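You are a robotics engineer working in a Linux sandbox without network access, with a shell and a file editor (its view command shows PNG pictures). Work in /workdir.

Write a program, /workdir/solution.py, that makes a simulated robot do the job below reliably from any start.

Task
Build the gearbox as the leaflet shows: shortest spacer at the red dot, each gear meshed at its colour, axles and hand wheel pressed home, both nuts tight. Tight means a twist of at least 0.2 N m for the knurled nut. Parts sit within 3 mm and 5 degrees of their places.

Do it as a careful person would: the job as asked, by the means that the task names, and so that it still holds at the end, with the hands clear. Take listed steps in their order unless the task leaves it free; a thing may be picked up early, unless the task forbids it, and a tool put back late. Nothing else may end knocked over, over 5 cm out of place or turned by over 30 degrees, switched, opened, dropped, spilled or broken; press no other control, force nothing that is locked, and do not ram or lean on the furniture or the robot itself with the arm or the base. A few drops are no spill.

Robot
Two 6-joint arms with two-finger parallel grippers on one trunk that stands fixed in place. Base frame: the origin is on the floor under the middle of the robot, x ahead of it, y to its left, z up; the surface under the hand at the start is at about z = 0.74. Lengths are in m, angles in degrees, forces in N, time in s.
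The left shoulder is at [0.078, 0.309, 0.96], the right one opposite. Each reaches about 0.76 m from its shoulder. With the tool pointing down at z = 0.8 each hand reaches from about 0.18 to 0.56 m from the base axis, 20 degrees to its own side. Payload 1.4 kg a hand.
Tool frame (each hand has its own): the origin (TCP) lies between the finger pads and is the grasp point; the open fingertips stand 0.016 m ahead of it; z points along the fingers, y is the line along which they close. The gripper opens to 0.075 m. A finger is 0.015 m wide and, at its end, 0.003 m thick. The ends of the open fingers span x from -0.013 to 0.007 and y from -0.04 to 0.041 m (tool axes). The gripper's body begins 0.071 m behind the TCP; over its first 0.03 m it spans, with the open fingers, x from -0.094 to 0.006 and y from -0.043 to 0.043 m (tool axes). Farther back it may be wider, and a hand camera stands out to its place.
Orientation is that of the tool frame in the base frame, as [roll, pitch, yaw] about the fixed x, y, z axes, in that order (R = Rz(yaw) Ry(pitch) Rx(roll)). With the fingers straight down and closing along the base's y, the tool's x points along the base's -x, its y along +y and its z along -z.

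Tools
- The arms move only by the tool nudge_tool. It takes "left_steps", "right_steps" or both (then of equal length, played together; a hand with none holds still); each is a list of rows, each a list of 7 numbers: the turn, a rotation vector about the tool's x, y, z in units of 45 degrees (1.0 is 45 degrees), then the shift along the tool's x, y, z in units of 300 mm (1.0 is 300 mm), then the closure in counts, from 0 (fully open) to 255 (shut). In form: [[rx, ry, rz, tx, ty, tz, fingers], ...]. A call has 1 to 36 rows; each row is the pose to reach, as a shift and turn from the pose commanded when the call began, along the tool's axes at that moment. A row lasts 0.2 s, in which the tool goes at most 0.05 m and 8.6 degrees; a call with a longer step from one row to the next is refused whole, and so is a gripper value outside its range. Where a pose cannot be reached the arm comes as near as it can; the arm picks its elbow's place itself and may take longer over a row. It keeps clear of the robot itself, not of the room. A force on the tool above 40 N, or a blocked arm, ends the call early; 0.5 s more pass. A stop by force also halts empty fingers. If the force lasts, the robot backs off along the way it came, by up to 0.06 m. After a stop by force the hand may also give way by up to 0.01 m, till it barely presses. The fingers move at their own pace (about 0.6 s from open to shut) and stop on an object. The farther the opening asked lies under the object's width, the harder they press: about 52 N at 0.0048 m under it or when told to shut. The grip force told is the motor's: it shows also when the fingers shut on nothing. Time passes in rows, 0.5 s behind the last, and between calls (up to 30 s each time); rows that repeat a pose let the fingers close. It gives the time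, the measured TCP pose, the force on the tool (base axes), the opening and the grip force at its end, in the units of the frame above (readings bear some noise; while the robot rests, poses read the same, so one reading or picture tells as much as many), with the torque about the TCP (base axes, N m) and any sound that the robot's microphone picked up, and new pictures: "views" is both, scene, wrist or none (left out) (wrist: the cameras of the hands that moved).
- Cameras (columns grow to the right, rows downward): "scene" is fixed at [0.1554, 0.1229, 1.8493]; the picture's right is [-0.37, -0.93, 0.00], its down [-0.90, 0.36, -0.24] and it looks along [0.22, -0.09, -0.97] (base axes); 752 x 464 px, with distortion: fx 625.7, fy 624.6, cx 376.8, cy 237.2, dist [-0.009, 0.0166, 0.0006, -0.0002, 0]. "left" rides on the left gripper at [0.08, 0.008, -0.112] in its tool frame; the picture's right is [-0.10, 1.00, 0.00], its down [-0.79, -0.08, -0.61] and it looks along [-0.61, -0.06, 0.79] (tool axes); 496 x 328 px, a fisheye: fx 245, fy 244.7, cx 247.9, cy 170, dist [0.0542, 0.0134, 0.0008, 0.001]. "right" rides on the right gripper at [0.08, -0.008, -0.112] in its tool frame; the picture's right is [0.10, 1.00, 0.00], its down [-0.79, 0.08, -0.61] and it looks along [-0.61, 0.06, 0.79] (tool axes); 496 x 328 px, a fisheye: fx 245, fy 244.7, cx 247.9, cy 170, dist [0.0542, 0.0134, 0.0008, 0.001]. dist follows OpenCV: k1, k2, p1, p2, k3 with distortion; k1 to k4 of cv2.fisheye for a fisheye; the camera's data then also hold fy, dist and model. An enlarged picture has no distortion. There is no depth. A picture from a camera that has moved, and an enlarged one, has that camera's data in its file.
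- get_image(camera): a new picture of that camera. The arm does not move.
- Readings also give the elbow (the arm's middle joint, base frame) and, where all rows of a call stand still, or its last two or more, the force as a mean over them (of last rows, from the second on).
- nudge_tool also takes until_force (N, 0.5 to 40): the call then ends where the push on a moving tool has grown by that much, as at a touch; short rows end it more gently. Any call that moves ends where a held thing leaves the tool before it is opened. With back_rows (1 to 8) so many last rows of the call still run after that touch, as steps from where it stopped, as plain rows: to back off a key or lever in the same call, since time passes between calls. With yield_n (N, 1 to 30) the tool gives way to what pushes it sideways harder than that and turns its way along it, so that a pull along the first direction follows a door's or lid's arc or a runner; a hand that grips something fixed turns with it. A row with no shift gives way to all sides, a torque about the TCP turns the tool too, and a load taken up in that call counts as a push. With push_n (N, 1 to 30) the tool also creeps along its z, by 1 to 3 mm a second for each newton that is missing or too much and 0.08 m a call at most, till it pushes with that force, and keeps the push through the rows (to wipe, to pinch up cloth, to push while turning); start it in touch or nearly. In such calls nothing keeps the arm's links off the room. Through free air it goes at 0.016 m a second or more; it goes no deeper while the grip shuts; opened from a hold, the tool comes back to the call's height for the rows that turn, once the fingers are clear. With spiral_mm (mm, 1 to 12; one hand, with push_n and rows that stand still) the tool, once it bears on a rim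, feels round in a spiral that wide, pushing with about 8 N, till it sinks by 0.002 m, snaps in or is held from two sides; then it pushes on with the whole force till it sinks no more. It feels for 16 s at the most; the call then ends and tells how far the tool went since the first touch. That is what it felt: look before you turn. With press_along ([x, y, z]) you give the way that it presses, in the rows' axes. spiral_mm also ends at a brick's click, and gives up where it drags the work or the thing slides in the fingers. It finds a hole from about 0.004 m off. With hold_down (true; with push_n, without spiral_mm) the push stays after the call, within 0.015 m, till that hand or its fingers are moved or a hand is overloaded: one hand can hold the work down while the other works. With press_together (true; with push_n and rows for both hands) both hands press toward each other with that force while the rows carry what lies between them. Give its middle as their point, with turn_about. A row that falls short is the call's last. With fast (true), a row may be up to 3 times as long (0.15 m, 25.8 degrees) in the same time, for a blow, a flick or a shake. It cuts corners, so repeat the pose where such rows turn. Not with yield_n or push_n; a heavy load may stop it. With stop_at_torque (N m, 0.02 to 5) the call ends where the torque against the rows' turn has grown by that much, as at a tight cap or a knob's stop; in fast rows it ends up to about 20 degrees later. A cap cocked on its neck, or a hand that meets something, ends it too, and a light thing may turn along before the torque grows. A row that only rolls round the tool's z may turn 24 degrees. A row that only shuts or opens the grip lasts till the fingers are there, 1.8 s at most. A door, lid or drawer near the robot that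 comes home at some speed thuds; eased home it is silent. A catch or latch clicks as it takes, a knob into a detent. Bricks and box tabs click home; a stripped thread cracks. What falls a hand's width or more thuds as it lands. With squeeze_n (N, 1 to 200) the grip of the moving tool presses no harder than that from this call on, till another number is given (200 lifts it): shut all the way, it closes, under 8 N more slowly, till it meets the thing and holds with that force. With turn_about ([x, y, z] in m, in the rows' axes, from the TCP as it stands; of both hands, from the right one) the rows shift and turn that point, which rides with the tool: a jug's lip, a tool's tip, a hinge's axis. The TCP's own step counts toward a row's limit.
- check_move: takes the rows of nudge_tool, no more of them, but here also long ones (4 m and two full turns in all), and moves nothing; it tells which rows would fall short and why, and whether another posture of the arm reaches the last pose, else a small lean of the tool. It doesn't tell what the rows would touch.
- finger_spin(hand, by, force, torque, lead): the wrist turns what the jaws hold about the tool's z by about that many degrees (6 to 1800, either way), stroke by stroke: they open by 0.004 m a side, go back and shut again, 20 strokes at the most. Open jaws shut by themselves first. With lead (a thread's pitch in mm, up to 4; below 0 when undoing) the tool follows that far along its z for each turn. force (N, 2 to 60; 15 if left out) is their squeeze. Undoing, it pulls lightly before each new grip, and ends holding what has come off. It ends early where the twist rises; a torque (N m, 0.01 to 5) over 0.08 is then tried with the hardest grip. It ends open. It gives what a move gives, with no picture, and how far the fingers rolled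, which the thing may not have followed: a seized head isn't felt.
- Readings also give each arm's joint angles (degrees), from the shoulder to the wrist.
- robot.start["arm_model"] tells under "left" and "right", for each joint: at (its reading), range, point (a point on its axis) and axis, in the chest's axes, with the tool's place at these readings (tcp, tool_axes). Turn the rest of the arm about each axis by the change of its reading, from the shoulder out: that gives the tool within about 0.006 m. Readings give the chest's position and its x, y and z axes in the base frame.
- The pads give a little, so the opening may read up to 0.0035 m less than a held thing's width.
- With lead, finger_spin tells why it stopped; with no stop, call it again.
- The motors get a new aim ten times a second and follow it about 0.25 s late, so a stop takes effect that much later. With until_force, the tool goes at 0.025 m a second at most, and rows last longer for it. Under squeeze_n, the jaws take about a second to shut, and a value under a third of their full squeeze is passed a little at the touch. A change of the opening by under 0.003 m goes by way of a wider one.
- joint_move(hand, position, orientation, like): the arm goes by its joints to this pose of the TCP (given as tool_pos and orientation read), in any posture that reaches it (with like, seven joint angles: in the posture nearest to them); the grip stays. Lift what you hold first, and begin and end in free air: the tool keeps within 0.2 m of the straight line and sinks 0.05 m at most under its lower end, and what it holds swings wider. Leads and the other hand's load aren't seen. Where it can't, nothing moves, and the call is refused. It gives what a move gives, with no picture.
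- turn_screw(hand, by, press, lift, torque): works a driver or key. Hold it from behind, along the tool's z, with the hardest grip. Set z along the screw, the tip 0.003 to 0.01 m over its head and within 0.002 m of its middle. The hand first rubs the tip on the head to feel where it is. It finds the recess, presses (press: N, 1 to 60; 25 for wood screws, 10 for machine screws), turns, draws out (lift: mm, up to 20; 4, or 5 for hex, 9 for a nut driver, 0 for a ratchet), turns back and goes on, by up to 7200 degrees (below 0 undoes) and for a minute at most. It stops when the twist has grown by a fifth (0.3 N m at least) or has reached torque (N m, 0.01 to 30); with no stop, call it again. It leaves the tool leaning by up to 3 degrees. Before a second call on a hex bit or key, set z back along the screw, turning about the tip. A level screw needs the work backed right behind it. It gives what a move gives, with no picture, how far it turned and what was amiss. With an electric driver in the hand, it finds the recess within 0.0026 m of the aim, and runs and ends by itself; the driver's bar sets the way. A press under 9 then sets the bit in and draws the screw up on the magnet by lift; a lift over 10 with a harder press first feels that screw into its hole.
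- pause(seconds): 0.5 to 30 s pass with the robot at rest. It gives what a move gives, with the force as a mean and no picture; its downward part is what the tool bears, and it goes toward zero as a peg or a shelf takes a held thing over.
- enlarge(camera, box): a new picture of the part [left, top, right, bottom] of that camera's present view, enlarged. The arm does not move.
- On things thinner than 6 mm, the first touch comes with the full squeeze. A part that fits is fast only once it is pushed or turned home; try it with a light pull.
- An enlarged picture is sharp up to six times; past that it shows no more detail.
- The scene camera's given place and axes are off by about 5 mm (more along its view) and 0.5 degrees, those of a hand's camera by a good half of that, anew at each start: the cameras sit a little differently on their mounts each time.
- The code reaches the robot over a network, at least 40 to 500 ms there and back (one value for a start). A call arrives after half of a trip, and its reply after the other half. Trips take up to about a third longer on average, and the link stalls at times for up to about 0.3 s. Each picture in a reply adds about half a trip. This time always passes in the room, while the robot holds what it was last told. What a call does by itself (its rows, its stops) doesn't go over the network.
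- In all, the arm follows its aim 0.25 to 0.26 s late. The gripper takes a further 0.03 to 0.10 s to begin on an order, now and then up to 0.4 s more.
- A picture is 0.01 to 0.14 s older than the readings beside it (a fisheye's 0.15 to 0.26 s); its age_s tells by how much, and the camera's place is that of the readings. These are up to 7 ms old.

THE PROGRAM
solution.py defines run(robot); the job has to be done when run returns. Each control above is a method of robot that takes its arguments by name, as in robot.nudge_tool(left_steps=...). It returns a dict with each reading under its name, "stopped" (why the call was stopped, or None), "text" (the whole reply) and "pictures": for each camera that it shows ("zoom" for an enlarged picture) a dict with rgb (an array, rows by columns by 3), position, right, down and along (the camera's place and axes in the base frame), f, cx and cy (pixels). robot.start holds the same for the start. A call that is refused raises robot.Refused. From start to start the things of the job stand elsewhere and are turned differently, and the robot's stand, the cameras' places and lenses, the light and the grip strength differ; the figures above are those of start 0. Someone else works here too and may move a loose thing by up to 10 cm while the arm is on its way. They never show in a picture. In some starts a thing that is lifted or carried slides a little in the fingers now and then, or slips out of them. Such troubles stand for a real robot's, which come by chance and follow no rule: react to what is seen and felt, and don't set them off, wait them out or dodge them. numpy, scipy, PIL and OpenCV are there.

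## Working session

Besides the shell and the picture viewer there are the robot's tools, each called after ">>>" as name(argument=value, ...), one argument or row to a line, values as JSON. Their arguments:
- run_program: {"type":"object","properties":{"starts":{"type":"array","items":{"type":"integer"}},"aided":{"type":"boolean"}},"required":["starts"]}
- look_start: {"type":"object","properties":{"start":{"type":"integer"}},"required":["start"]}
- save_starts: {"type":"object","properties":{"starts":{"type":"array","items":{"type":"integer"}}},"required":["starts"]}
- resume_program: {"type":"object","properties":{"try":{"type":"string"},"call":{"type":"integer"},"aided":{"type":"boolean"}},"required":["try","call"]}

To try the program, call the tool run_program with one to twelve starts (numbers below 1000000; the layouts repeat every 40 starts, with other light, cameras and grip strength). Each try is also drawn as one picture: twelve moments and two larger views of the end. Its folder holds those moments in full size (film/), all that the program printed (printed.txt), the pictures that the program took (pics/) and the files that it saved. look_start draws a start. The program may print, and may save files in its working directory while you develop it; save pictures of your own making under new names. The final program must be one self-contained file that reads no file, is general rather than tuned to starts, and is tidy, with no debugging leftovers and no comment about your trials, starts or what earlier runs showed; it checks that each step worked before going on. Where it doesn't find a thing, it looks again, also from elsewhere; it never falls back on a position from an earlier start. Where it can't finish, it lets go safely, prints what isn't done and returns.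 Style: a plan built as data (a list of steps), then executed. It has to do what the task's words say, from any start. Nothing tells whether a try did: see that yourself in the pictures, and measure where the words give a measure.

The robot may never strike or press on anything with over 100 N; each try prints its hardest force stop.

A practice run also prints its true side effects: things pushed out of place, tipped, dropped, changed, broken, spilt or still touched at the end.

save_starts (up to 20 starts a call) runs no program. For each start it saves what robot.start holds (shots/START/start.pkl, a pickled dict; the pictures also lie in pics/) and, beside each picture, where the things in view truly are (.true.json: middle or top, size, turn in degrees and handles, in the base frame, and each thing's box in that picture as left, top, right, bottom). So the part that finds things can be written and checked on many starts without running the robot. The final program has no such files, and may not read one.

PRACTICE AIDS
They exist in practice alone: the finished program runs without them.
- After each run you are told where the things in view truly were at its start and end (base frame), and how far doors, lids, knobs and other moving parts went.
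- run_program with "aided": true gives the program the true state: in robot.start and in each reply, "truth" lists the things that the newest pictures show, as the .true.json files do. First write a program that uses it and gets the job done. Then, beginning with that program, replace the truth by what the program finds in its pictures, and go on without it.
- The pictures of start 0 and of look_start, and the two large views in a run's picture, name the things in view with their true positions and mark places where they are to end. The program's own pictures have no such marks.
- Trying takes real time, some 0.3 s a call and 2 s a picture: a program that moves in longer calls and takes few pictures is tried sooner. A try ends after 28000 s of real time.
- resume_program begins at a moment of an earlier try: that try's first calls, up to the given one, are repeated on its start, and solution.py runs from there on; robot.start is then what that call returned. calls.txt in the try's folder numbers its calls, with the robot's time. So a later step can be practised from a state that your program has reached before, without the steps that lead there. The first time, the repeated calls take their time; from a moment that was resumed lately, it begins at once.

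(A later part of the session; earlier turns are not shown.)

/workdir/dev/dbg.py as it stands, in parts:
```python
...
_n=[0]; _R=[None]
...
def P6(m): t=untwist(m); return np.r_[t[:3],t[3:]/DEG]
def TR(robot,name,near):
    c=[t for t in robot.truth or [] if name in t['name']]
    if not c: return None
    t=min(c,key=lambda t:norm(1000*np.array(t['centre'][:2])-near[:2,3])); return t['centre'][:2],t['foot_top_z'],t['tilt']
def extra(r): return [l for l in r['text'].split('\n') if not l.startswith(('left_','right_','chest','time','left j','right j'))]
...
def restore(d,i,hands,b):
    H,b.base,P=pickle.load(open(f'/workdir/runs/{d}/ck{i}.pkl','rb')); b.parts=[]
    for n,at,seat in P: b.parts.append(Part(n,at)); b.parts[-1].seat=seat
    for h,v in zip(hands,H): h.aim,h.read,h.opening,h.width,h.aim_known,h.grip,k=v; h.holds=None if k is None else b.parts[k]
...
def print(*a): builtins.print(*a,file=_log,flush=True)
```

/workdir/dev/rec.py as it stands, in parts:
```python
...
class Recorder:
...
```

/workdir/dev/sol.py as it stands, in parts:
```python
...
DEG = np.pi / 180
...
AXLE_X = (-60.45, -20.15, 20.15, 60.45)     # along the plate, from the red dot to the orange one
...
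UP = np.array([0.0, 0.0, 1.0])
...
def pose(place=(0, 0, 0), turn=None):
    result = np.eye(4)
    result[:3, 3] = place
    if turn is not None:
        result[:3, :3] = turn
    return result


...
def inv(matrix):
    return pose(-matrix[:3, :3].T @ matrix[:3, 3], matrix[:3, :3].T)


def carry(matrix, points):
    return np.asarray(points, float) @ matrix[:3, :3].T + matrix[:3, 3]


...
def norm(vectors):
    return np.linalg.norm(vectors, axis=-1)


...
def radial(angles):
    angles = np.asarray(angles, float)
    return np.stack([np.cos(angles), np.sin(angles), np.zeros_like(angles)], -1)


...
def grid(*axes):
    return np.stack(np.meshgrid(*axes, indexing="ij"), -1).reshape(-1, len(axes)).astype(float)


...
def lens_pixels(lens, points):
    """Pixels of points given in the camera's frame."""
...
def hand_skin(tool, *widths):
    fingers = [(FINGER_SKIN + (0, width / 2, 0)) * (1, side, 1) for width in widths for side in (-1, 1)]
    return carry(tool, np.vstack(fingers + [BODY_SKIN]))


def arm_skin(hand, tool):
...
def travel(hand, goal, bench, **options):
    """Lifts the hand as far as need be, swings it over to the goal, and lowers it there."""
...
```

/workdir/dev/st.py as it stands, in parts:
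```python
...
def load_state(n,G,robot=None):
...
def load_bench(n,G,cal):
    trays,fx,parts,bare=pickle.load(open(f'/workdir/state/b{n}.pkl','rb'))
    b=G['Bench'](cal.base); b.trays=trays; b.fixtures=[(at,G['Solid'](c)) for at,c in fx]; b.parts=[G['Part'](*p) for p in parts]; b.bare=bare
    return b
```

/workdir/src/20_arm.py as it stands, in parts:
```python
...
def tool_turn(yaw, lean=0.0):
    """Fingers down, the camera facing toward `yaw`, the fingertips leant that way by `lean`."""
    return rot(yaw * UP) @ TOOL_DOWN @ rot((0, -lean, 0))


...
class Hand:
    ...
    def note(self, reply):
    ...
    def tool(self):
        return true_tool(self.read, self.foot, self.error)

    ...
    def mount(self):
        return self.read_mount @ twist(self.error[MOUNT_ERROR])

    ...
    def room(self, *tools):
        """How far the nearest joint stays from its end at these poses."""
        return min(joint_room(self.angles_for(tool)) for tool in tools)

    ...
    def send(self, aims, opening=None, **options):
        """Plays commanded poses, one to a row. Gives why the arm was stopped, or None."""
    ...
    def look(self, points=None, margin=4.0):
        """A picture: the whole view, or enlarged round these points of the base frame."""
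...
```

```bash
cd /workdir; cat src/70_room.py src/75_hands.py; for f in build.py dbg.py rec.py st.py x_all.py x_survey.py mv.py trk.py viz.py replay.py mkstate.py t_stock.py; do echo "#### $f"; cat dev/$f; done
```

```text
# ---------------------------------------------------------------- keeping clear

FINGER_SKIN = np.vstack([solid.skin(step) for solid, step in zip(FINGERS[1], (2.5, 4, 5, 6))])
BODY_SKIN = np.vstack([solid.skin(6) for solid in HAND_BODY + [CAMERA_STALK]])
MOTOR_SKIN = WRIST_MOTOR.skin(20)
LIMB_RADIUS = 42.0
MARGINS = (1, 2, 4, 7, 12)


def hand_skin(tool, *widths):
    fingers = [(FINGER_SKIN + (0, width / 2, 0)) * (1, side, 1) for width in widths for side in (-1, 1)]
    return carry(tool, np.vstack(fingers + [BODY_SKIN]))


def arm_skin(hand, tool):
    links = pose(hand.foot) @ twist(hand.error[16:]) @ link_poses(hand.angles_for(tool), np.zeros(3))
    points = [carry(links[3], MOTOR_SKIN)]
    for i in (1, 2):
        line = carry(links[i], np.linspace(JOINT_POINTS[i], JOINT_POINTS[i + 1], 24))
        points += [line + LIMB_RADIUS * (np.sin(a) * links[i][:3, 1] - np.cos(a) * UP)
                   for a in span(1.2, 0.3)]
    return np.vstack(points)


class Relief:
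    """How high things stand on each square millimetre of the bench, widened by each margin."""

    CORNER, SIZE = np.array([0, -800]), np.array([1000, 1600])

    def __init__(self, solids):
        heights = np.full(self.SIZE, TABLE, np.float32)
        for corners in sorted((carry(at, solid.corners) for at, solid in solids),
                              key=lambda corners: corners[:, 2].max()):
            cv2.fillConvexPoly(heights, cv2.convexHull(self.cells(corners)[:, ::-1]),
                               corners[:, 2].max())
        self.heights = np.stack([cv2.dilate(heights, cv2.getStructuringElement(
            cv2.MORPH_ELLIPSE, (2 * margin + 1,) * 2)) for margin in MARGINS], -1)

    def cells(self, points):
        return np.clip(np.round(points[:, :2] - self.CORNER), 0, self.SIZE - 1).astype(np.int32)

    def margin(self, points, low=None):
        """The widest margin by which the points stay clear, or 0. Points near the height `low`
        need it only to the sides."""
        share = 1 if low is None else ramp(points[:, 2:], low + 8, low + 40)
        clear = points[:, 2:] - share * np.array(MARGINS) > self.heights[tuple(self.cells(points).T)]
        return max(clear.all(0) * MARGINS)


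def travel(hand, goal, bench, **options):
    """Lifts the hand as far as need be, swings it over to the goal, and lowers it there."""
    relief, start = Relief(bench.solids(hand.holds)), hand.tool
    width = max(hand.width, options.get("opening", 0))
    load = np.zeros((0, 3)) if hand.holds is None else carry(
        hand.grip, np.vstack([solid.skin(4) for solid in hand.holds.shape.solids]))
    for height in np.arange(min(start[2, 3], goal[2, 3]), 1060, 8):
        ends = [in_reach(hand, raised(end, max(0, height - end[2, 3]))) for end in (start, goal)]
        path = [ends[0]] + joint_path(hand, *ends)
        if all(relief.margin(np.vstack([hand_skin(tool, width), arm_skin(hand, tool),
                                        carry(tool, load)])) == MARGINS[-1] for tool in path):
            return hand.move(*path, goal, **options)
    raise Trouble("there is no free way for the arm")


def in_reach(hand, tool):
    """The pose, with the tool leant outward by as much as the arm needs to reach it."""
    for lean in np.arange(0, 30, 2) * DEG:
        leant = turned(tool, lean * np.cross(radial(hand.bearing(tool[:3, 3])), UP), tool[:3, 3])
        if hand.room(leant) > 1.5 * DEG:
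            return leant
    return tool


# ---------------------------------------------------------------- choosing a grip

PAD = np.array([-1.0, 0.0, 9.0])        # the point of the tool that a held part's axis runs through
GAP = 4.5                               # between a part and each open finger
MARGIN_COST = dict(zip((0,) + MARGINS, (np.inf, 6, 2.5, 0.8, 0.25, 0)))


def holding_pose(kind, at, yaw, lean):
    """Where the tool holds an upright part."""
    turn = tool_turn(yaw, lean)
    below = -((FINGERS[1][0].corners - PAD) @ turn[2]).min()
    return pose(at[:3, 3] + (kind.tips + below) * UP - turn @ PAD, turn)


def pose_cost(hand, kind, tool, rise, relief, gap=GAP):
    room = hand.room(tool, raised(tool, rise))
    if room < 3 * DEG:
        return np.inf
    skin = np.vstack([hand_skin(tool, kind.width, kind.width + 2 * gap), arm_skin(hand, tool)])
    return MARGIN_COST[relief.margin(skin, skin[:, 2].min())] + ramp(room, 25 * DEG, 0) \
        + 0.1 * hand.angles_for(tool)[5] ** 2


def grip_yaws(part, at):
    """The ways the tool may face to hold the part at this pose."""
    if part.shape is BRIDGE:
        return yaw_of(at) + np.array([0, np.pi])
    if PINION_TEETH in getattr(part.shape, "teeth", ()):
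        return yaw_of(at) + np.arange(15, 360, 30) * DEG
    return np.arange(0, 360, 10) * DEG


def best_hold(hand, part, at, yaws, lean, rise, relief, gap=GAP):
    """The cost and the yaw of the best way to hold the part at this pose and lift it by `rise`."""
    return min((pose_cost(hand, part.kind, holding_pose(part.kind, at, yaw, lean), rise, relief, gap),
                yaw) for yaw in yaws)


Route = namedtuple("Route", "cost hand part lean pick_yaw place_yaw drop")


def direct_routes(hands, part, step, bench):
    relief, seat = Relief(bench.solids(part)), bench.base @ upright(step.x, 0, step.level)
    yaws = grip_yaws(part, seat) if part.shape is BRIDGE else np.arange(0, 360, 10) * DEG
    for hand, lean in itertools.product(hands, np.arange(0, 56, 5) * DEG):
        pick = best_hold(hand, part, part.pose, grip_yaws(part, part.pose), lean, 35, relief)
        if pick[0] == np.inf:
            continue
        for drop in (0, 8, 16, 24) if "spacer" in part.name else (0,):
            place = best_hold(hand, part, raised(seat, drop), yaws, lean,
                              step.entry + 10 - step.level - drop, relief, 2.5)
            liked = (20 if part.shape is AXLE else 0) * DEG
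            yield Route(pick[0] + place[0] + drop / 12 + abs(lean - liked) / (25 * DEG), hand, part,
                        lean, pick[1], place[1], drop)


# ---------------------------------------------------------------- measuring from near by

def measure(picture, shape, at, ways, reach, spread, solids):
    """Fits a shape that is expected within `reach` of this pose, along one or two ways."""
    for far, step in ((reach, 1.0), (1.0, 0.34)):
        at, score = best_shift([picture], shape, at, grid(*[span(far, step)] * len(ways)) @ ways,
                               3 if isinstance(shape, Gear) else step + 0.3, solids)
    for reaches in ((1.5, 1), (0.6, 0.4, 0.4)):
        if isinstance(shape, Gear):
            at = shape.phased(picture, at, solids)
        found = fit([picture], shape, at, spread, reaches, solids, trust=0.2)
        at = found.pose
    show(picture, shape, found, solids)
    return found


def see_base(hand, bench):
    corners = carry(bench.base, grid(span(128, 16), span(43, 21.5), (0,)))
    picture = hand.look(corners)
    if hand.holds:
        hand.holds.pose = picture.tool @ hand.grip
    solids = bench.solids()[len(bench.fixtures) + len(BASE.solids):]
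    found = fit([picture], BASE, bench.base, (5, 5, 2, 0.3 * DEG, 0.3 * DEG, 3 * DEG),
                (4, 2.5, 1.5, 0.8, 0.5), solids)
    show(picture, BASE, found, solids)
    return found


def see_grip(hand, bench):
    part = hand.holds
    picture = hand.look(carry(hand.tool @ hand.grip, part.shape.corners), 8)
    at = picture.tool @ hand.grip
    across = np.linalg.svd((at[:3, 3] - picture.eye)[None])[2][1:]
    found = measure(picture, part.shape, at, across, 3, (1.5, 1.5, 1.5, 0.02, 0.02, 0), bench.solids(part))
    hand.grip, part.pose = inv(picture.tool) @ found.pose, found.pose
    return found


def see_part(hand, part, bench, ways, reach, spread):
    solids = bench.solids(part)
    picture = hand.look(carry(part.pose, part.shape.corners), 4 + 1.5 * reach)
    return measure(picture, part.shape, part.pose, ways, reach, spread, solids)


#### build.py
import glob,sys
src=''.join(open(f).read() for f in sorted(glob.glob('/workdir/src/*.py'))).rstrip('\n')+'\n'
open('/workdir/dev/sol.py','w').write(src)
if len(sys.argv)>1:
    if sys.argv[1]=='final': open('/workdir/solution.py','w').write(src)
    else: open('/workdir/solution.py','w').write(src+'\n\n'+''.join(open('/workdir/dev/'+f).read() for f in sys.argv[1:]))
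#### dbg.py
import sys; sys.path.insert(0,'/workdir/dev')
import viz
from PIL import Image as _I
_n=[0]; _R=[None]
def show(p,shape,f,solids):
    im=viz.overlay(globals(),p,[(shape,f.pose,solids)],25,gain=1.4); im=cv2.resize(im,(400,400),interpolation=cv2.INTER_AREA)
    cv2.putText(im,f'{_n[0]} c{p.hand.robot.n} {f.support:.2f}',(3,16),0,.55,(255,0,255),2); _I.fromarray(im).save(f'v{_n[0]:03d}.jpg',quality=88); _n[0]+=1
def P6(m): t=untwist(m); return np.r_[t[:3],t[3:]/DEG]
def TR(robot,name,near):
    c=[t for t in robot.truth or [] if name in t['name']]
    if not c: return None
    t=min(c,key=lambda t:norm(1000*np.array(t['centre'][:2])-near[:2,3])); return t['centre'][:2],t['foot_top_z'],t['tilt']
def extra(r): return [l for l in r['text'].split('\n') if not l.startswith(('left_','right_','chest','time','left j','right j'))]
NM={'12 mm spacer':'shortest spacer','24 mm spacer':'short spacer','36 mm spacer':'long spacer','48 mm spacer':'longest spacer'}
def TP(robot,part): return TR(robot,NM.get(part.name,part.name.replace(' gear',' gearbox gear')),part.pose)
def checkpoint(robot,hands,b,i):
    pickle.dump(([(h.aim,h.read,h.opening,h.width,h.aim_known,h.grip,b.parts.index(h.holds) if h.holds else None) for h in hands],b.base,[(p.name,p.pose,p.seat) for p in b.parts]),open(f'ck{i}.pkl','wb')); print('== ck',i,'call',robot.n)
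def restore(d,i,hands,b):
    H,b.base,P=pickle.load(open(f'/workdir/runs/{d}/ck{i}.pkl','rb')); b.parts=[]
    for n,at,seat in P: b.parts.append(Part(n,at)); b.parts[-1].seat=seat
    for h,v in zip(hands,H): h.aim,h.read,h.opening,h.width,h.aim_known,h.grip,k=v; h.holds=None if k is None else b.parts[k]
_log=open('log.txt','w')
import builtins
def print(*a): builtins.print(*a,file=_log,flush=True)
#### rec.py
import pickle, time
class Recorder:
    def __init__(s,robot):
        s.robot=robot; s.start=robot.start; s.Refused=robot.Refused; s.f=open('calls.pkl','wb'); s.n=0; s.truth=robot.start.get('truth')
        pickle.dump(robot.start,s.f)
    def __getattr__(s,name):
        def call(**k):
            s.n+=1
            try: r=getattr(s.robot,name)(**k)
            except s.Refused as e:
                pickle.dump((name,k,str(e)),s.f); s.f.flush(); raise
            pickle.dump((name,k,r),s.f); s.f.flush(); s.truth=r.get('truth',s.truth); return r
        return call
#### st.py
import pickle,numpy as np
np.set_printoptions(precision=2,suppress=True,linewidth=200)
def load_state(n,G,robot=None):
    st=pickle.load(open(f'/workdir/state/{n}.pkl','rb'))
    class R: start=st['start']
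    hands=[G['Hand'](R,'left'),G['Hand'](R,'right')]; cal=G['Calibration'](hands)
    cal.state=st['state'].copy(); cal.mean=st['state'].copy(); cal.covariance=st['cov']
    pics=[]
    for h,e,w in zip(hands,st['errors'],st['white']): h.error=e; h.white=w; h.robot=robot
    for name,lens,read,width in st['pics']:
        h=hands[name=='right']; h.read=read; h.width=width; pics.append(G['Picture'](lens,h))
    for h,a,r in zip(hands,st['aims'],st['reads']): h.aim=a; h.read=r
    return hands,cal,pics,st['start'].get('truth')
def load_bench(n,G,cal):
    trays,fx,parts,bare=pickle.load(open(f'/workdir/state/b{n}.pkl','rb'))
    b=G['Bench'](cal.base); b.trays=trays; b.fixtures=[(at,G['Solid'](c)) for at,c in fx]; b.parts=[G['Part'](*p) for p in parts]; b.bare=bare
    return b
#### x_all.py
def dev_pick(robot,hands,b,step):
    r=min((r for p in b.parts if p.name==step.part and p.seat is None for r in direct_routes(hands,p,step,b)),key=lambda r:r.cost)
    h,part,lean=r.hand,r.part,r.lean; k=part.kind
    print(step.part,h.name,'cost %.1f lean %.0f yaws %.0f %.0f drop %d'%(r.cost,lean/DEG,r.pick_yaw/DEG,r.place_yaw/DEG,r.drop))
    for o in hands:
        if o is not h and norm(o.tool[:3,3]-home(o)[:3,3])>20: travel(o,home(o),b)
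    travel(h,raised(holding_pose(k,part.pose,r.pick_yaw,lean),part.shape.height-k.tips+20),b,opening=k.width+20)
    f=see_part(h,part,b,np.eye(3)[:2],12,(6,6,1,.005,.005,.1*(k.shape is BRIDGE))); print(' seen',P6(f.pose)-P6(part.pose)); part.pose=f.pose
    ys=grip_yaws(part,part.pose); y1=ys[np.abs(wrap(ys-r.pick_yaw)).argmin()]
    t=holding_pose(k,part.pose,y1,lean); h.move(raised(t,part.shape.height-k.tips+5),t,t,step=5,opening=k.width+2*GAP)
    f=see_part(h,part,b,np.eye(3)[:2],3,(3,3,1,.005,.005,.1*(k.shape is BRIDGE))); print(' seen',P6(f.pose)-P6(part.pose),'off',P6(inv(t)@h.tool)); part.pose=f.pose
    h.fingers(0); h.holds=part; h.grip=inv(h.tool)@part.pose; print(' width',h.width)
    h.move(raised(t,28),step=6)
    return r
def dev_align(robot,r,b,step):
    h,part=r.hand,r.part; k=part.kind; seat=upright(step.x,0,step.level); up=step.entry-step.level; g=h.grip
    t=holding_pose(k,b.base@seat,r.place_yaw,r.lean); travel(h,raised(t,up+10),b)
    for j in range(7):
        if j<2: see_grip(h,b); print(' grip',P6(inv(g)@h.grip)); g=h.grip
        B=see_base(h,b).pose; at=h.tool@h.grip; y=yaw_of(at)-yaw_of(B)
        if k.shape is BRIDGE: y=0
        if step.action=='mesh':
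            prev=[p for p in b.parts if p.name==PLAN[PLAN.index(step)-1].part][0]
            y+=wrap(-(12*yaw_of(prev.seat)+np.pi)/28-y,2*np.pi/28)
        t=B@seat@upright(0,0,0,y)@inv(h.grip)
        M=h.motion(at[:3,3]); down=M[:,1]/-M[2,1]
        miss=carry(B,(step.x,0,step.entry))-3*down-at[:3,3]
        print(' miss',rot(-h.bearing(at[:3,3])*UP)@miss,P6(inv(t@h.grip)@at)[3:],TP(robot,part))
        if j==0: h.move(raised(t,up+3),step=3); continue
        if norm(miss+miss[2]*down)<.6 and abs(miss[2])<1.8: break
        h.turn_joints(np.linalg.solve(M,miss),(.5,1))
    h.turn_joints((0,(8-miss[2])/-M[2,1],0),np.r_[np.linspace(.15,1,7),1,1]); d=P6(inv(t@h.grip)@h.tool@h.grip); print(' plunge',d-(0,0,up,0,0,0),h.force)
    return B,t,seat@upright(0,0,0,y)
def run(robot):
    robot=Recorder(robot)
    hands,cal,pics,truth=load_state(0,globals(),robot); b=load_bench(0,globals(),cal)
    for p in b.parts:
        if p.name=='bridge' and np.sin(yaw_of(p.pose))>0: p.pose=p.pose@upright(0,0,0,np.pi)
    for i,step in enumerate(PLAN[:15]):
        r=dev_pick(robot,hands,b,step); h,part=r.hand,r.part; k=part.kind; up=step.entry-step.level
        B,t,seat=dev_align(robot,r,b,step)
        zs=[up-10]+({'press':[0,-8,-14],'mesh':[12,4,-1]}.get(step.action,[r.drop+4,r.drop-1]))
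        for z in zs:
            s=h.move(raised(t,z),raised(t,z),raised(t,z),step=2); rp=h.reply; d=P6(inv(B@seat)@h.tool@h.grip); print('  ',z,d[:3],h.force,s,extra(rp))
            if d[2]>z+6 and z>0: print('BLOCKED'); return
        h.move(raised(t,d[2])); h.fingers(k.width+5); h.move(raised(t,max(up,k.shape.height)-k.tips+12),step=8); h.holds=None
        part.pose=B@seat; f=see_part(h,part,b,UP[None],12,(.5,.5,3,.01,.01,0)); print(' after',P6(inv(part.pose)@f.pose),TP(robot,part),h.heard); h.heard=[]
        part.seat=upright(step.x,0,step.level,yaw_of(f.pose)-yaw_of(B)); part.pose=b.base@part.seat
        checkpoint(robot,hands,b,i+1)
#### x_survey.py
def run(robot):
    if not hasattr(type(robot),'Refused') or type(robot).__name__!='Replay': robot=Recorder(robot)
    np.set_printoptions(precision=2,suppress=True,linewidth=200)
    hands=[Hand(robot,'left'),Hand(robot,'right')]; cal=Calibration(hands)
    for h in hands: swing(h,home(h))
    pics=[]; out=[]
    for h in hands:
        pics+=calibrate(h,cal); ok=0
        for b,o,l in SURVEY:
            swing(h,post(h,b,o,970,0,l)); pics.append(h.look())
            if ok<2: ok+=measure_fingers(h,cal)
        swing(h,home(h)); out.append(ok)
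    for p in pics: p.place()
    print(out,len(cal.pending),np.array([norm(m(cal.state)) for _,m in cal.pending]).round(1),cal.state[-3:]/(1,1,DEG))
    for h in hands: h.robot=None
    cal.settle()
    for p in pics: p.keys={}
    pickle.dump((hands,cal,pics),open('survey.pkl','wb')) if 0 else None
    return hands,cal,pics
#### mv.py
import sys,glob; sys.path.insert(0,'/workdir/dev')
import viz,numpy as np
from PIL import Image
d=glob.glob(f'/workdir/runs/{sys.argv[1]}*' if '_' not in sys.argv[1] else f'/workdir/runs/{sys.argv[1]}')[0]; fs=sorted(glob.glob(d+'/v*.jpg'))
if len(sys.argv)>2:
    ix=[]
    for a in sys.argv[2:]:
        a=a.split('-'); ix+=range(int(a[0]),int(a[-1])+1)
    fs=[fs[i] for i in ix if i<len(fs)]
viz.grid([np.array(Image.open(f)) for f in fs],min(len(fs),5 if len(fs)>8 else 4),size=300 if len(fs)>8 else 380)
#### trk.py
import sys,pickle; sys.path.insert(0,'/workdir/dev')
from sol import *
from st import load_state
from replay import load
hands,cal,pics,truth=load_state(0,globals()); h=hands[0]
st,C=load(sys.argv[1]); aim=h.aim; prev=None
for i,(n,k,r) in enumerate(C):
    if n=='nudge_tool' and 'left_steps' in k:
        a0=aim; row=np.array(k['left_steps'][-1]); aim=aim@twist(np.r_[row[3:6]*300,row[:3]*45*DEG])
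        h.note(r); a=h.read; R=rot(-h.bearing(aim[:3,3])*UP)
        if int(sys.argv[2])<=i+1<=int(sys.argv[3]): print(i+1,len(k['left_steps']),(R@(aim[:3,3]-a0[:3,3])).round(1),'err',(R@(a[:3,3]-aim[:3,3])).round(1),R@rotvec(a@inv(aim))/DEG,((inverse(a,h.foot)-inverse(aim,h.foot))/DEG)[:4],r['left_ft_force'])
#### viz.py
import numpy as np, cv2
from PIL import Image
def grid(ims,cols,out='/tmp/a.png',size=None):
    if size: ims=[cv2.resize(i,(size,int(size*i.shape[0]/i.shape[1])),interpolation=cv2.INTER_AREA if size<i.shape[1] else cv2.INTER_CUBIC) for i in ims]
    w=max(i.shape[1] for i in ims); h=max(i.shape[0] for i in ims); rows=(len(ims)+cols-1)//cols
    m=np.zeros((rows*h,cols*w,3),np.uint8)
    for k,i in enumerate(ims):
        if i.ndim==2: i=np.dstack([i]*3)
        m[(k//cols)*h:(k//cols)*h+i.shape[0],(k%cols)*w:(k%cols)*w+i.shape[1]]=i
    Image.fromarray(m).save(out)
def overlay(G,p,items,crop=None,scale=2,gain=1.0):
    im=cv2.resize(np.clip(p.lens['rgb']*float(gain),0,255).astype(np.uint8),None,fx=scale,fy=scale,interpolation=cv2.INTER_CUBIC); allp=[]
    for it in items:
        shape,at=it[:2]; sol=it[2] if len(it)>2 else ()
        e,px,n=G['edges_in_view'](p,shape,at,sol)
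        for q,o in zip(px,e.outline):
            q=(q+.5)*scale-.5; allp.append(q)
            cv2.circle(im,(int(q[0]*16),int(q[1]*16)),14,(0,255,0) if o else (255,255,0),-1,cv2.LINE_AA,4)
    if crop and allp:
        a=np.array(allp); c=(a.min(0)+a.max(0))/2; h=np.ptp(a,axis=0).max()/2+crop
        im=cv2.getRectSubPix(im,(int(2*h),int(2*h)),(float(c[0]),float(c[1])))
    return im
#### replay.py
import pickle, numpy as np
np.set_printoptions(precision=2,suppress=True,linewidth=200)
def load(d):
    f=open(f'/workdir/runs/{d}/calls.pkl','rb'); st=pickle.load(f); C=[]
    while True:
        try: C.append(pickle.load(f))
        except Exception: break
    return st,C
class End(BaseException): pass
class Replay:
    class Refused(Exception): pass
    def __init__(s,d): s.start,s.C=load(d); s.n=0; s.truth=s.start.get('truth')
    def __getattr__(s,name):
        def call(**k):
            if s.n>=len(s.C): raise End('end')
            n,kk,r=s.C[s.n]
            if n!=name: raise End(f'diverged at {s.n}: {name} vs {n}')
            s.n+=1
            if isinstance(r,str): raise s.Refused(r)
            s.truth=r.get('truth',s.truth)
            return r
        return call
#### mkstate.py
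import sys,pickle,time; sys.path.insert(0,'/workdir/dev')
from sol import *
import sol
from replay import *
exec(open('/workdir/dev/x_survey.py').read())
import os; os.makedirs('/workdir/state',exist_ok=True)
for d in sys.argv[1:]:
    t=time.time(); r=Replay(d); hands,cal,pics=run(r)
    st=dict(start=r.start,errors=[h.error for h in hands],white=[h.white for h in hands],state=cal.state,cov=cal.covariance,
            pics=[(p.hand.name,p.lens,p.read,p.width) for p in pics],aims=[h.aim for h in hands],reads=[h.read for h in hands])
    pickle.dump(st,open(f'/workdir/state/{d.split("start")[1]}.pkl','wb')); print(d,time.time()-t)
#### t_stock.py
import sys,pickle,time; sys.path.insert(0,'/workdir/dev')
from sol import *
import viz
from st import load_state
NM={'12 mm spacer':'shortest spacer','24 mm spacer':'short spacer','36 mm spacer':'long spacer','48 mm spacer':'longest spacer','axle':'steel axle','pillar':'gearbox pillar','bridge':'gearbox bridge'}
ims=[]
for n in map(int,sys.argv[2:]):
    hands,cal,pics,truth=load_state(n,globals()); t=time.time()
    b=Bench(cal.base); b.take_stock(pics); err=[]
    for p in b.parts:
        c=[1000*np.array(t['centre'][:2]) for t in truth if t['name']==NM.get(p.name,p.name.replace('gear','gearbox gear'))]
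        if c: err.append((p.pose[:2,3],min(c,key=lambda q:norm(q-p.pose[:2,3])),p.name))
    A=np.array([e[0] for e in err]); B=np.array([e[1] for e in err]); a=(A-A.mean(0))@(1,1j); c=(B-B.mean(0))@(1,1j); r=(c*a.conj()).sum(); e=np.abs(a*r/abs(r)-c)
    print(n,round(time.time()-t),'err',e.mean().round(1),e.max().round(1),err[e.argmax()][2],' '.join(f'{100*s:.0f}' for s in b.scores),np.mean([carry(inv(b.trays[0]),p.pose[:3,3]) for p in b.parts if p.name=='axle'],0)[:2],flush=True)
    m=cv2.resize(bench_map(pics,747).clip(0,255).astype(np.uint8),None,fx=2,fy=2)
    for at,s in b.solids():
        q=(carry(at,s.corners)[:,:2]-(MAP_X[0],MAP_Y[0]))/MAP_STEP*2+.5
        cv2.polylines(m,[cv2.convexHull(np.round(q[:,::-1]).astype(np.int32))],True,(255,255,255),1)
    ims.append(m[::-1,::-1])
    pickle.dump((b.trays,[(at,s.corners) for at,s in b.fixtures],[(p.name,p.pose) for p in b.parts],b.bare),open(f'/workdir/state/b{n}.pkl','wb'))
viz.grid(ims,2,sys.argv[1],size=800)
```

View /workdir/start0/pics/000_scene.png

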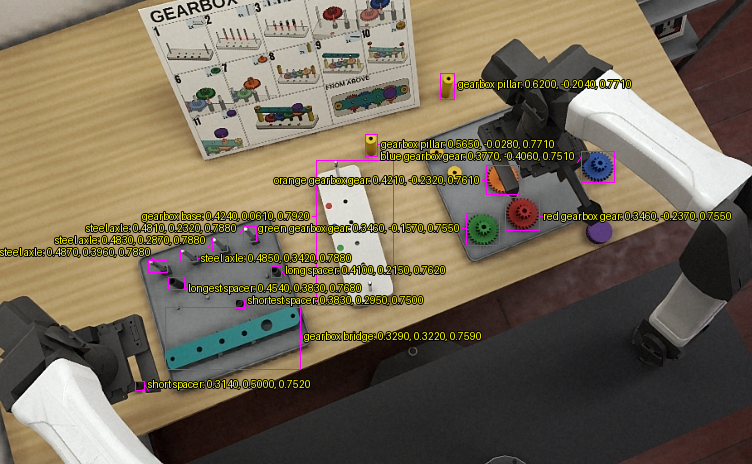

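```bash
cd /workdir; ls runs runs/015_start0 | head -120; cat runs/015_start0/log.txt | head -90; ls pics shots | head -40
```

```text
runs:
002_start0
003_start0
004_start0
004_start12
004_start18
005_start9
006_start0
006_start12
006_start18
007_start0
007_start12
007_start18
008_start0
009_start1
009_start10
009_start2
009_start3
009_start4
009_start5
009_start6
009_start7
009_start8
009_start9
010_start0
011_start0
012_start0
013_start0
014_start0
015_start0

runs/015_start0:
calls.pkl
calls.txt
ck1.pkl
ck2.pkl
ck3.pkl
ck4.pkl
film
film.png
log.txt
pics
printed.txt
solution.py
v000.jpg
v001.jpg
v002.jpg
v003.jpg
v004.jpg
v005.jpg
v006.jpg
v007.jpg
v008.jpg
v009.jpg
v010.jpg
v011.jpg
v012.jpg
v013.jpg
v014.jpg
v015.jpg
v016.jpg
v017.jpg
v018.jpg
v019.jpg
v020.jpg
v021.jpg
v022.jpg
v023.jpg
v024.jpg
v025.jpg
v026.jpg
v027.jpg
v028.jpg
v029.jpg
v030.jpg
v031.jpg
v032.jpg
v033.jpg
v034.jpg
v035.jpg
v036.jpg
v037.jpg
v038.jpg
v039.jpg
v040.jpg
v041.jpg
v042.jpg
v043.jpg
v044.jpg
v045.jpg
v046.jpg
axle left cost 0.0 lean 20 yaws 350 330 drop 0
 seen [ 0.78 -1.54 -1.26 -0.04  0.2  -0.  ]
 seen [ 3.9  -2.18 -3.02  0.1   0.01 -0.  ] off [-0.1  -0.95 -0.76  0.11  0.26  0.12]
 width 6.8
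 grip [ 3.5  -0.03  2.41 -0.42 -1.32 -0.  ]
 miss [-5.69 -0.45 -9.4 ] [-0.18 -1.07 -0.  ] ([0.489, 0.053], [0.777, 0.865], 0)
 grip [-2.47  0.51 -2.59  0.16  1.34 -0.  ]
 miss [ 4.28 -0.55  3.04] [0.16 1.33 0.  ] ([0.483, 0.056], [0.766, 0.855], 1)
 miss [ 0.44 -0.57 -0.1 ] [0.09 0.85 0.  ] ([0.486, 0.054], [0.77, 0.858], 1)
 miss [-0.98 -0.52 -0.49] [0.1  0.79 0.  ] ([0.487, 0.054], [0.77, 0.858], 1)
 miss [ 1.41 -0.49  1.28] [0.12 1.09 0.  ] ([0.485, 0.054], [0.769, 0.857], 1)
 miss [-0.56 -0.37 -0.62] [0.08 0.84 0.  ] ([0.487, 0.053], [0.77, 0.859], 1)
 plunge [-2.64  0.98 -5.27  0.21  1.61 -0.02] [-0.71 -0.11 -0.14]
   6.0 [-2.8   0.69 10.01] [ 1.7  -0.73  8.46] None []
   0 [-1.13  0.58  4.5 ] [-0.54  0.47  4.65] None []
   -8 [-1.1   1.07 -2.11] [ 0.85 -0.11 10.23] None []
   -14 [-1.59  0.44 -6.95] [-1.57  1.34 11.97] None ['heard: snap']
 after [ 0.29  0.5   1.    0.27 -0.07 -0.  ] ([0.484, 0.055], [0.746, 0.834], 0) ['heard: snap']
== ck 1 call 29
axle left cost 0.0 lean 20 yaws 10 330 drop 0
 seen [ 4.21  0.91 -2.68  0.03 -0.09 -0.  ]
 seen [ 1.64 -0.06 -1.98  0.   -0.    0.  ] off [-0.38  0.28 -2.18 -0.18  0.14 -0.26]
 width 6.8999999999999995
 grip [ 0.08  0.1  -2.17 -0.22  0.61 -0.  ]
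 miss [ 0.56 -0.07 -3.75] [-0.34  0.39  0.  ] ([0.445, 0.059], [0.776, 0.864], 0)
 grip [ 0.14  0.14 -1.13  0.06  0.    0.  ]
 miss [2.29 0.39 2.45] [-0.25  0.38  0.  ] ([0.442, 0.06], [0.77, 0.858], 0)
 miss [-0.11  0.46  0.53] [-0.22  0.02  0.  ] ([0.445, 0.058], [0.773, 0.861], 0)
 plunge [-2.62 -0.06 -4.1  -0.07  0.74  0.09] [-2.12  1.36  0.11]
   6.0 [-1.07 -1.45  7.32] [ 0.66 -0.09  0.78] None []
   0 [-0.34 -0.35  3.14] [ 0.36 -0.03  1.55] None []
   -8 [-0.48  0.56 -4.04] [ 0.34 -0.23  6.31] None []
   -14 [-0.84  0.6  -6.71] [-1.04  0.69 12.55] None []
 after [ 0.02  0.62  3.88  0.24 -0.3  -0.  ] ([0.444, 0.059], [0.75, 0.838], 1) []
== ck 2 call 52
axle left cost 0.0 lean 20 yaws 0 310 drop 0
 seen [ 4.1  -0.66  0.2  -0.01 -0.03  0.  ]
 seen [-0.16 -0.02 -0.46  0.03  0.01  0.  ] off [ 0.78  0.06 -0.98 -0.18  0.04  0.09]
 width 6.8
 grip [-0.1   0.67  0.32  0.16  0.27  0.  ]
 miss [ 5.43  0.48 -8.3 ] [0.02 0.57 0.  ] ([0.401, 0.065], [0.773, 0.861], 0)
 grip [ 0.09  0.02 -0.15  0.04  0.09  0.  ]
 miss [ 3.5   0.66 -1.9 ] [0.04 0.2  0.  ] ([0.402, 0.064], [0.767, 0.855], 0)
 miss [1.63 0.48 1.51] [-0.01  0.43  0.  ] ([0.404, 0.063], [0.764, 0.852], 0)
 miss [-3.53  0.37 -0.91] [ 0.15 -0.12 -0.  ] ([0.408, 0.061], [0.766, 0.854], 0)
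 miss [ 2.85 -0.07  3.17] [-0.07  0.59  0.  ] ([0.403, 0.064], [0.762, 0.85], 0)
 miss [-0.81 -0.15 -0.05] [0.08 0.12 0.  ] ([0.406, 0.062], [0.765, 0.854], 0)
 miss [-0.95 -0.18 -0.32] [0.1 0.1 0. ] ([0.406, 0.062], [0.766, 0.854], 0)
 plunge [-0.77  0.7  -2.12 -0.15  0.56  0.11] [ 0.57 -0.47  1.24]
   6.0 [-0.55  0.06  7.18] [ 1.65 -1.47  2.65] None []
   0 [-0.55 -0.69  3.68] [-0.77  0.4   8.05] None []
   -8 [-0.9  -0.25 -2.26] [-1.5   1.09 12.37] None ['heard: snap']
   -14 [-0.61 -0.51 -3.64] [-2.7   2.35 24.93] None []
 after [ 0.14 -0.25  0.35 -0.    0.06  0.  ] ([0.404, 0.064], [0.746, 0.834], 0) ['heard: snap']
== ck 3 call 84
axle left cost 0.0 lean 20 yaws 0 330 drop 0
 seen [ 0.89  0.87 -2.46  0.02 -0.08 -0.  ]
 seen [ 5.11 -0.65 -1.79  0.01  0.02  0.  ] off [ 0.79 -0.31 -2.09  0.32  0.02 -0.  ]
 width 6.8
 grip [-0.22  0.06  3.9  -0.13  0.45 -0.  ]
 miss [-3.46 -0.24 -9.64] [-0.2   0.36  0.  ] ([0.368, 0.065], [0.775, 0.863], 0)
 grip [-0.25 -0.02  0.11 -0.    0.01  0.  ]
 miss [ 4.48 -0.16  0.55] [-0.21  0.71  0.  ] ([0.362, 0.07], [0.765, 0.853], 1)
 miss [ 0.12 -0.25 -0.96] [-0.31  0.    0.  ] ([0.365, 0.068], [0.766, 0.854], 0)
 miss [-0.3  -0.23 -0.59] [-0.31 -0.04 -0.  ] ([0.365, 0.067], [0.766, 0.854], 0)
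 plunge [ 0.05  0.57 -4.25 -0.08  0.82  0.04] [-0.06 -0.03  0.9 ]
   6.0 [ 0.01 -0.09  6.78] [ 2.24 -0.85  2.43] None []
   0 [-0.3  -0.05  4.07] [-0.84  0.87  8.12] None []
   -8 [-0.19  0.46 -1.97] [-2.48  2.01 14.75] None ['heard: snap']
   -14 [ 2.19  1.05 -3.35] [-3.97  2.41 25.03] None []
 after [ 0.36 -0.44  0.43 -0.05  0.61 -0.  ] ([0.364, 0.068], [0.746, 0.834], 1) ['heard: snap']
== ck 4 call 109
12 mm spacer left cost 3.3 lean 20 yaws 0 0 drop 0
 seen [ 1.32 -1.7  -1.39 -0.    0.04  0.  ]
 seen [ 1.15  0.76  0.4   0.03  0.01 -0.  ] off [ 1.45  0.04 -2.42  0.11  0.39  0.2 ]
 width 12.7
 grip [ 1.38 -1.19 -1.09 -0.04  0.94 -0.  ]
 miss [-1.91 -3.02 -7.62] [-0.12  0.95 -0.  ] ([0.485, 0.056], [0.846, 0.858], 0)
 grip [ 0.48  0.02 -0.42 -0.16  0.47  0.  ]
 miss [ 1.66 -1.46  3.67] [ 0.1   1.02 -0.  ] ([0.481, 0.056], [0.835, 0.847], 1)
 miss [-0.43 -0.03 -0.98] [-0.32  0.41  0.  ] ([0.482, 0.054], [0.84, 0.852], 1)
 plunge [-0.76  0.73 -2.22  0.06  1.05  0.  ] [ 0.98 -0.61  0.82]
   62.0 [ 1.64 -0.43 68.1 ] [-0.48 -0.23  7.18] None []
BLOCKED
pics:

shots:
0
1
10
11
12
13
14
15
16
17
18
19
2
3
4
5
6
7
8
9
```

```bash
cd /workdir; head -3 runs/015_start0/calls.txt | cut -c1-200; tail -8 runs/015_start0/calls.txt | cut -c1-200; cat runs/015_start0/printed.txt | head; sed -n 1,60p shots/0/pics/*scene.true.json | tr -d ' \n' | cut -c1-900; ls shots/0 shots/0/pics
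```

```text
1 1.0 s nudge_tool
2 3.6 s nudge_tool
3 6.8 s nudge_tool
215 309.4 s enlarge
216 310.7 s nudge_tool
217 310.8 s enlarge
218 310.9 s enlarge
219 312.0 s nudge_tool
220 312.1 s enlarge
221 314.6 s nudge_tool
222 316.4 s nudge_tool
{"time_s":0.0,"things":[{"name":"gearboxbase","centre":[0.424,0.061,0.792],"size":[0.25,0.08,0.104],"yaw":174.0,"tilt":0,"foot_top_z":[0.74,0.844],"box":[316,160,393,305]},{"name":"shortestspacer","centre":[0.383,0.295,0.75],"size":[0.014,0.014,0.012],"yaw":178.0,"tilt":0,"foot_top_z":[0.744,0.756],"box":[235,299,244,308]},{"name":"redgearboxgear","centre":[0.346,-0.237,0.755],"size":[0.059,0.059,0.022],"yaw":-90.0,"tilt":0,"foot_top_z":[0.744,0.766],"box":[505,197,539,230]},{"name":"shortspacer","centre":[0.314,0.5,0.752],"size":[0.014,0.014,0.024],"yaw":44.0,"tilt":0,"foot_top_z":[0.74,0.764],"box":[135,381,144,390]},{"name":"bluegearboxgear","centre":[0.377,-0.406,0.751],"size":[0.059,0.059,0.022],"yaw":102.0,"tilt":0,"foot_top_z":[0.74,0.762],"box":[581,151,614,182]},{"name":"longspacer","centre":[0.41,0.215,0.762],"size":[0.014,0.014,0.036],"yaw":-141.0,"tilt":0,"foot_top_z":[0.744,
shots/0:
pics
start.pkl

shots/0/pics:
000_left.json
000_left.png
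000_left.true.json
000_right.json
000_right.png
000_right.true.json
000_scene.json
000_scene.png
000_scene.true.json
```

```bash
cd /workdir; cat > dev/x_sp.py <<'E'
def run(robot):
    robot=Recorder(robot)
    hands,cal,pics,truth=load_state(0,globals(),robot); b=load_bench(0,globals(),cal)
    restore('015_start0',4,hands,b); h=hands[0]; h.note(robot.start) if 'left_tool_pos' in robot.start else None
    h.aim=h.read; h.opening=0
    print(P6(h.tool))
    down=-h.tool[2,:3]
    s=h.send([h.aim]*3,push_n=4,spiral_mm=4,press_along=down.tolist()); print(s,h.reply['text'],P6(h.tool))
    p=h.look(); print([ (t['name'],t['centre'],t['foot_top_z'],t['tilt']) for t in robot.truth if 'shortest' in t['name']])
E
python3 dev/build.py rec.py st.py dbg.py x_sp.py
```

```text
(no output)
```

>>> resume_program(
  try="015_start0",
  call=221,
  aided=true,
)

```text
start 0: the program ran to its end; ended at 332 s after 2 calls; force stops 0; side effects: gearbox spacer0 is still touched; picture: runs/016_start0/film.png
truly, at the start (base frame, m): gearbox base middle [0.424, 0.061, 0.792], turned 174.0 degrees; shortest spacer middle [0.383, 0.295, 0.75], turned 178.0 degrees; red gearbox gear middle [0.346, -0.237, 0.755], turned -90.0 degrees; short spacer middle [0.314, 0.5, 0.752], turned 44.0 degrees; blue gearbox gear middle [0.377, -0.406, 0.751], turned 102.0 degrees; long spacer middle [0.41, 0.215, 0.762], turned -141.0 degrees; green gearbox gear middle [0.346, -0.157, 0.755], turned -90.0 degrees; longest spacer middle [0.454, 0.383, 0.768], turned 7.0 degrees; orange gearbox gear middle [0.421, -0.232, 0.761], turned -90.0 degrees; gearbox pillar middle [0.62, -0.204, 0.771], turned 31.0 degrees; gearbox pillar middle [0.565, -0.028, 0.771], turned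 -160.0 degrees; gearbox bridge middle [0.329, 0.322, 0.759], turned -92.0 degrees; steel axle middle [0.487, 0.396, 0.788], turned -92.0 degrees; steel axle middle [0.485, 0.342, 0.788], turned -92.0 degrees; steel axle middle [0.483, 0.287, 0.788], turned -92.0 degrees; steel axle middle [0.481, 0.232, 0.788], turned -92.0 degrees
truly, at the end (base frame, m): gearbox base middle [0.424, 0.061, 0.792], turned 174.0 degrees; shortest spacer middle [0.483, 0.054, 0.84], turned 177.0 degrees; red gearbox gear middle [0.346, -0.237, 0.755], turned -90.0 degrees; short spacer middle [0.314, 0.5, 0.752], turned 44.0 degrees; blue gearbox gear middle [0.377, -0.406, 0.751], turned 102.0 degrees; long spacer middle [0.409, 0.215, 0.762], turned -141.0 degrees; green gearbox gear middle [0.346, -0.157, 0.755], turned -90.0 degrees; longest spacer middle [0.454, 0.383, 0.768], turned 7.0 degrees; orange gearbox gear middle [0.421, -0.232, 0.761], turned -90.0 degrees; gearbox pillar middle [0.62, -0.204, 0.771], turned 31.0 degrees; gearbox pillar middle [0.565, -0.028, 0.771], turned -160.0 degrees; gearbox bridge middle [0.329, 0.322, 0.759], turned -92.0 degrees; steel axle middle [0.444, 0.059, 0.794], turned -133.0 degrees; steel axle middle [0.364, 0.068, 0.79], turned -123.0 degrees; steel axle middle [0.404, 0.063, 0.79], turned -142.0 degrees; steel axle middle [0.485, 0.055, 0.79], turned -109.0 degrees
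```

```bash
cd /workdir; cat runs/016_start0/log.txt; ls runs/016_start0/pics | tail -3
```

```text
[474.32  51.45 853.41   1.03 159.66   0.23]
None time: 331.8
left_tool_pos: [0.4781, 0.0606, 0.8497]
left_orientation: [-179.9, 19.0, -179.0]
left_ft_force: [3.4, -2.8, 5.8]
left_mean force: [-0.17, 0.31, 5.45]
left_moment: [0.04, -0.12, 0.07]
left_grip_width: 0.0127
left_grasp_force: 52.3
left_joint angles: [30.6, 44.3, 0.0, 72.5, 46.9, 99.7, 30.1]
left_elbow: [0.236, 0.196, 1.1489]
right_tool_pos: [0.2533, -0.4368, 0.9922]
right_orientation: [178.7, 2.7, -179.1]
right_ft_force: [0.0, 0.7, -0.4]
right_mean force: [0.05, 0.06, -0.04]
right_moment: [0.01, 0.02, 0.01]
right_grip_width: 0.075
right_grasp_force: 0.0
right_joint angles: [-31.4, -1.2, 0.0, 102.6, 77.0, 87.4, -32.3]
right_elbow: [0.0718, -0.3081, 1.2241]
left joints allow a turn about the tool's z of: [150.0, -80.0]
the left tool went since the first touch: [0.0002, 0.0005, -0.0003]
chest position: [-0.0001, 0.0002, 0.96]
chest axes: [[1.0, 0.0, 0.0001], [0.0, 1.0, 0.0], [-0.0001, 0.0, 1.0]] [477.2   52.41 851.75   1.08 157.77  -0.28]
[('shortest spacer', [0.483, 0.054, 0.84], [0.833, 0.846], 3)]
260_left.json
260_left.png
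```

```bash
cd /workdir; cat > dev/x_sp.py <<'E'
def observer(o,target,az,el,dist):
    best=None
    for yaw in np.arange(-180,180,10)*DEG:
      for lean in np.arange(-20,91,5)*DEG:
        R=tool_turn(yaw,lean); eye=target+dist*(np.cos(el)*radial(az)+np.sin(el)*UP)
        t=pose(eye-R@o.mount[:3,3],R); c=carry(inv(t@o.mount),target)
        px=lens_pixels(o.lens,c)
        if o.room(t)>5*DEG and (px>(60,45)).all() and (px<(436,150)).all():
            sk=hand_skin(t,10)
            cost=-min(sk[:,2].min()-850,20)-norm(sk-target).min()
            if best is None or cost<best[0]: best=(cost,t,yaw/DEG,lean/DEG,sk[:,2].min())
    return best
def run(robot):
    robot=Recorder(robot)
    hands,cal,pics,truth=load_state(0,globals(),robot); b=load_bench(0,globals(),cal)
    restore('015_start0',4,hands,b); h,o=hands; h.note(robot.start)
    h.aim=h.read; h.opening=0
    tg=carry(b.base,(AXLE_X[0],0,72))
    p=h.look(tg+grid((-12,12),(-12,12),(-20,15)))
    print(robot.start['text'])
E
python3 dev/build.py rec.py st.py dbg.py x_sp.py; python3 dev/mv.py 015 41-46; cp /tmp/a.png /tmp/b.png
```

```text
(no output)
```

View /tmp/b.png

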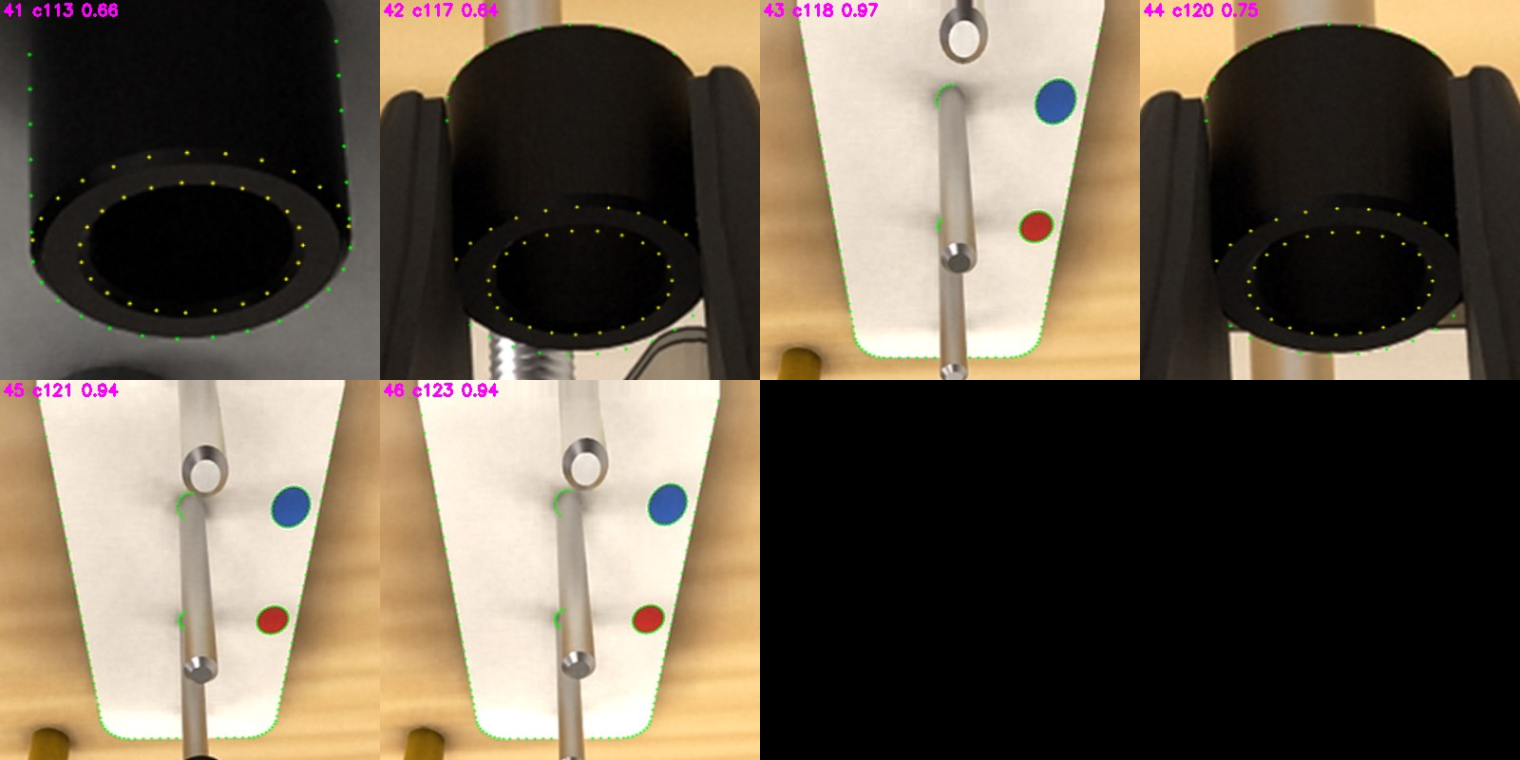

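View /workdir/runs/016_start0/pics/260_left.png

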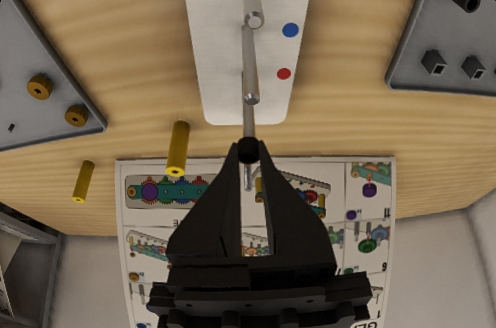

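```bash
cd /workdir; cat > dev/x_sp.py <<'E'
def observer(o,target,az,el,dist):
    best=None
    for yaw in np.arange(-180,180,10)*DEG:
      for lean in np.arange(-20,91,5)*DEG:
        R=tool_turn(yaw,lean); eye=target+dist*(np.cos(el)*radial(az)+np.sin(el)*UP)
        t=pose(eye-R@o.mount[:3,3],R); c=carry(inv(t@o.mount),target)
        px=lens_pixels(o.lens,c)
        if o.room(t)>5*DEG and (px>(50,45)).all() and (px<(446,150)).all() and (px[1]<110 or abs(px[0]-248)>70):
            sk=np.vstack([hand_skin(t,10),arm_skin(o,t)])
            cost=-3*min(sk[:,2].min()-800,0)-norm(sk-target).min()
            if best is None or cost<best[0]: best=(cost,t,yaw/DEG,lean/DEG,sk[:,2].min())
    return best
def run(robot):
    robot=Recorder(robot)
    hands,cal,pics,truth=load_state(0,globals(),robot); b=load_bench(0,globals(),cal)
    restore('015_start0',4,hands,b); h,o=hands; h.note(robot.start)
    h.aim=h.read; h.opening=0
    tg=carry(b.base,(AXLE_X[0],0,72)); box=tg+grid((-10,10),(-10,10),(-15,15))
    ob=observer(o,tg,-100*DEG,12*DEG,230); print(ob[2:])
    travel(o,ob[1],b,opening=5)
    def look(tag):
        for x in hands: p=x.look(box); _I.fromarray(p.lens['rgb']).save(f'v{_n[0]:03d}.jpg'); _n[0]+=1
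        print(tag,robot.n,P6(h.tool),h.force,TR(robot,'shortest',h.tool))
    look('first')
    down=-h.tool[2,:3]
    s=h.send([h.aim]*3,push_n=2,press_along=down.tolist()); print(s,extra(h.reply)); look('push')
    s=h.send([h.aim]*3,push_n=4,spiral_mm=9,press_along=down.tolist()); print(s,extra(h.reply),h.reply['time']); look('spiral')
E
python3 dev/build.py rec.py st.py dbg.py x_sp.py
```

```text
(no output)
```

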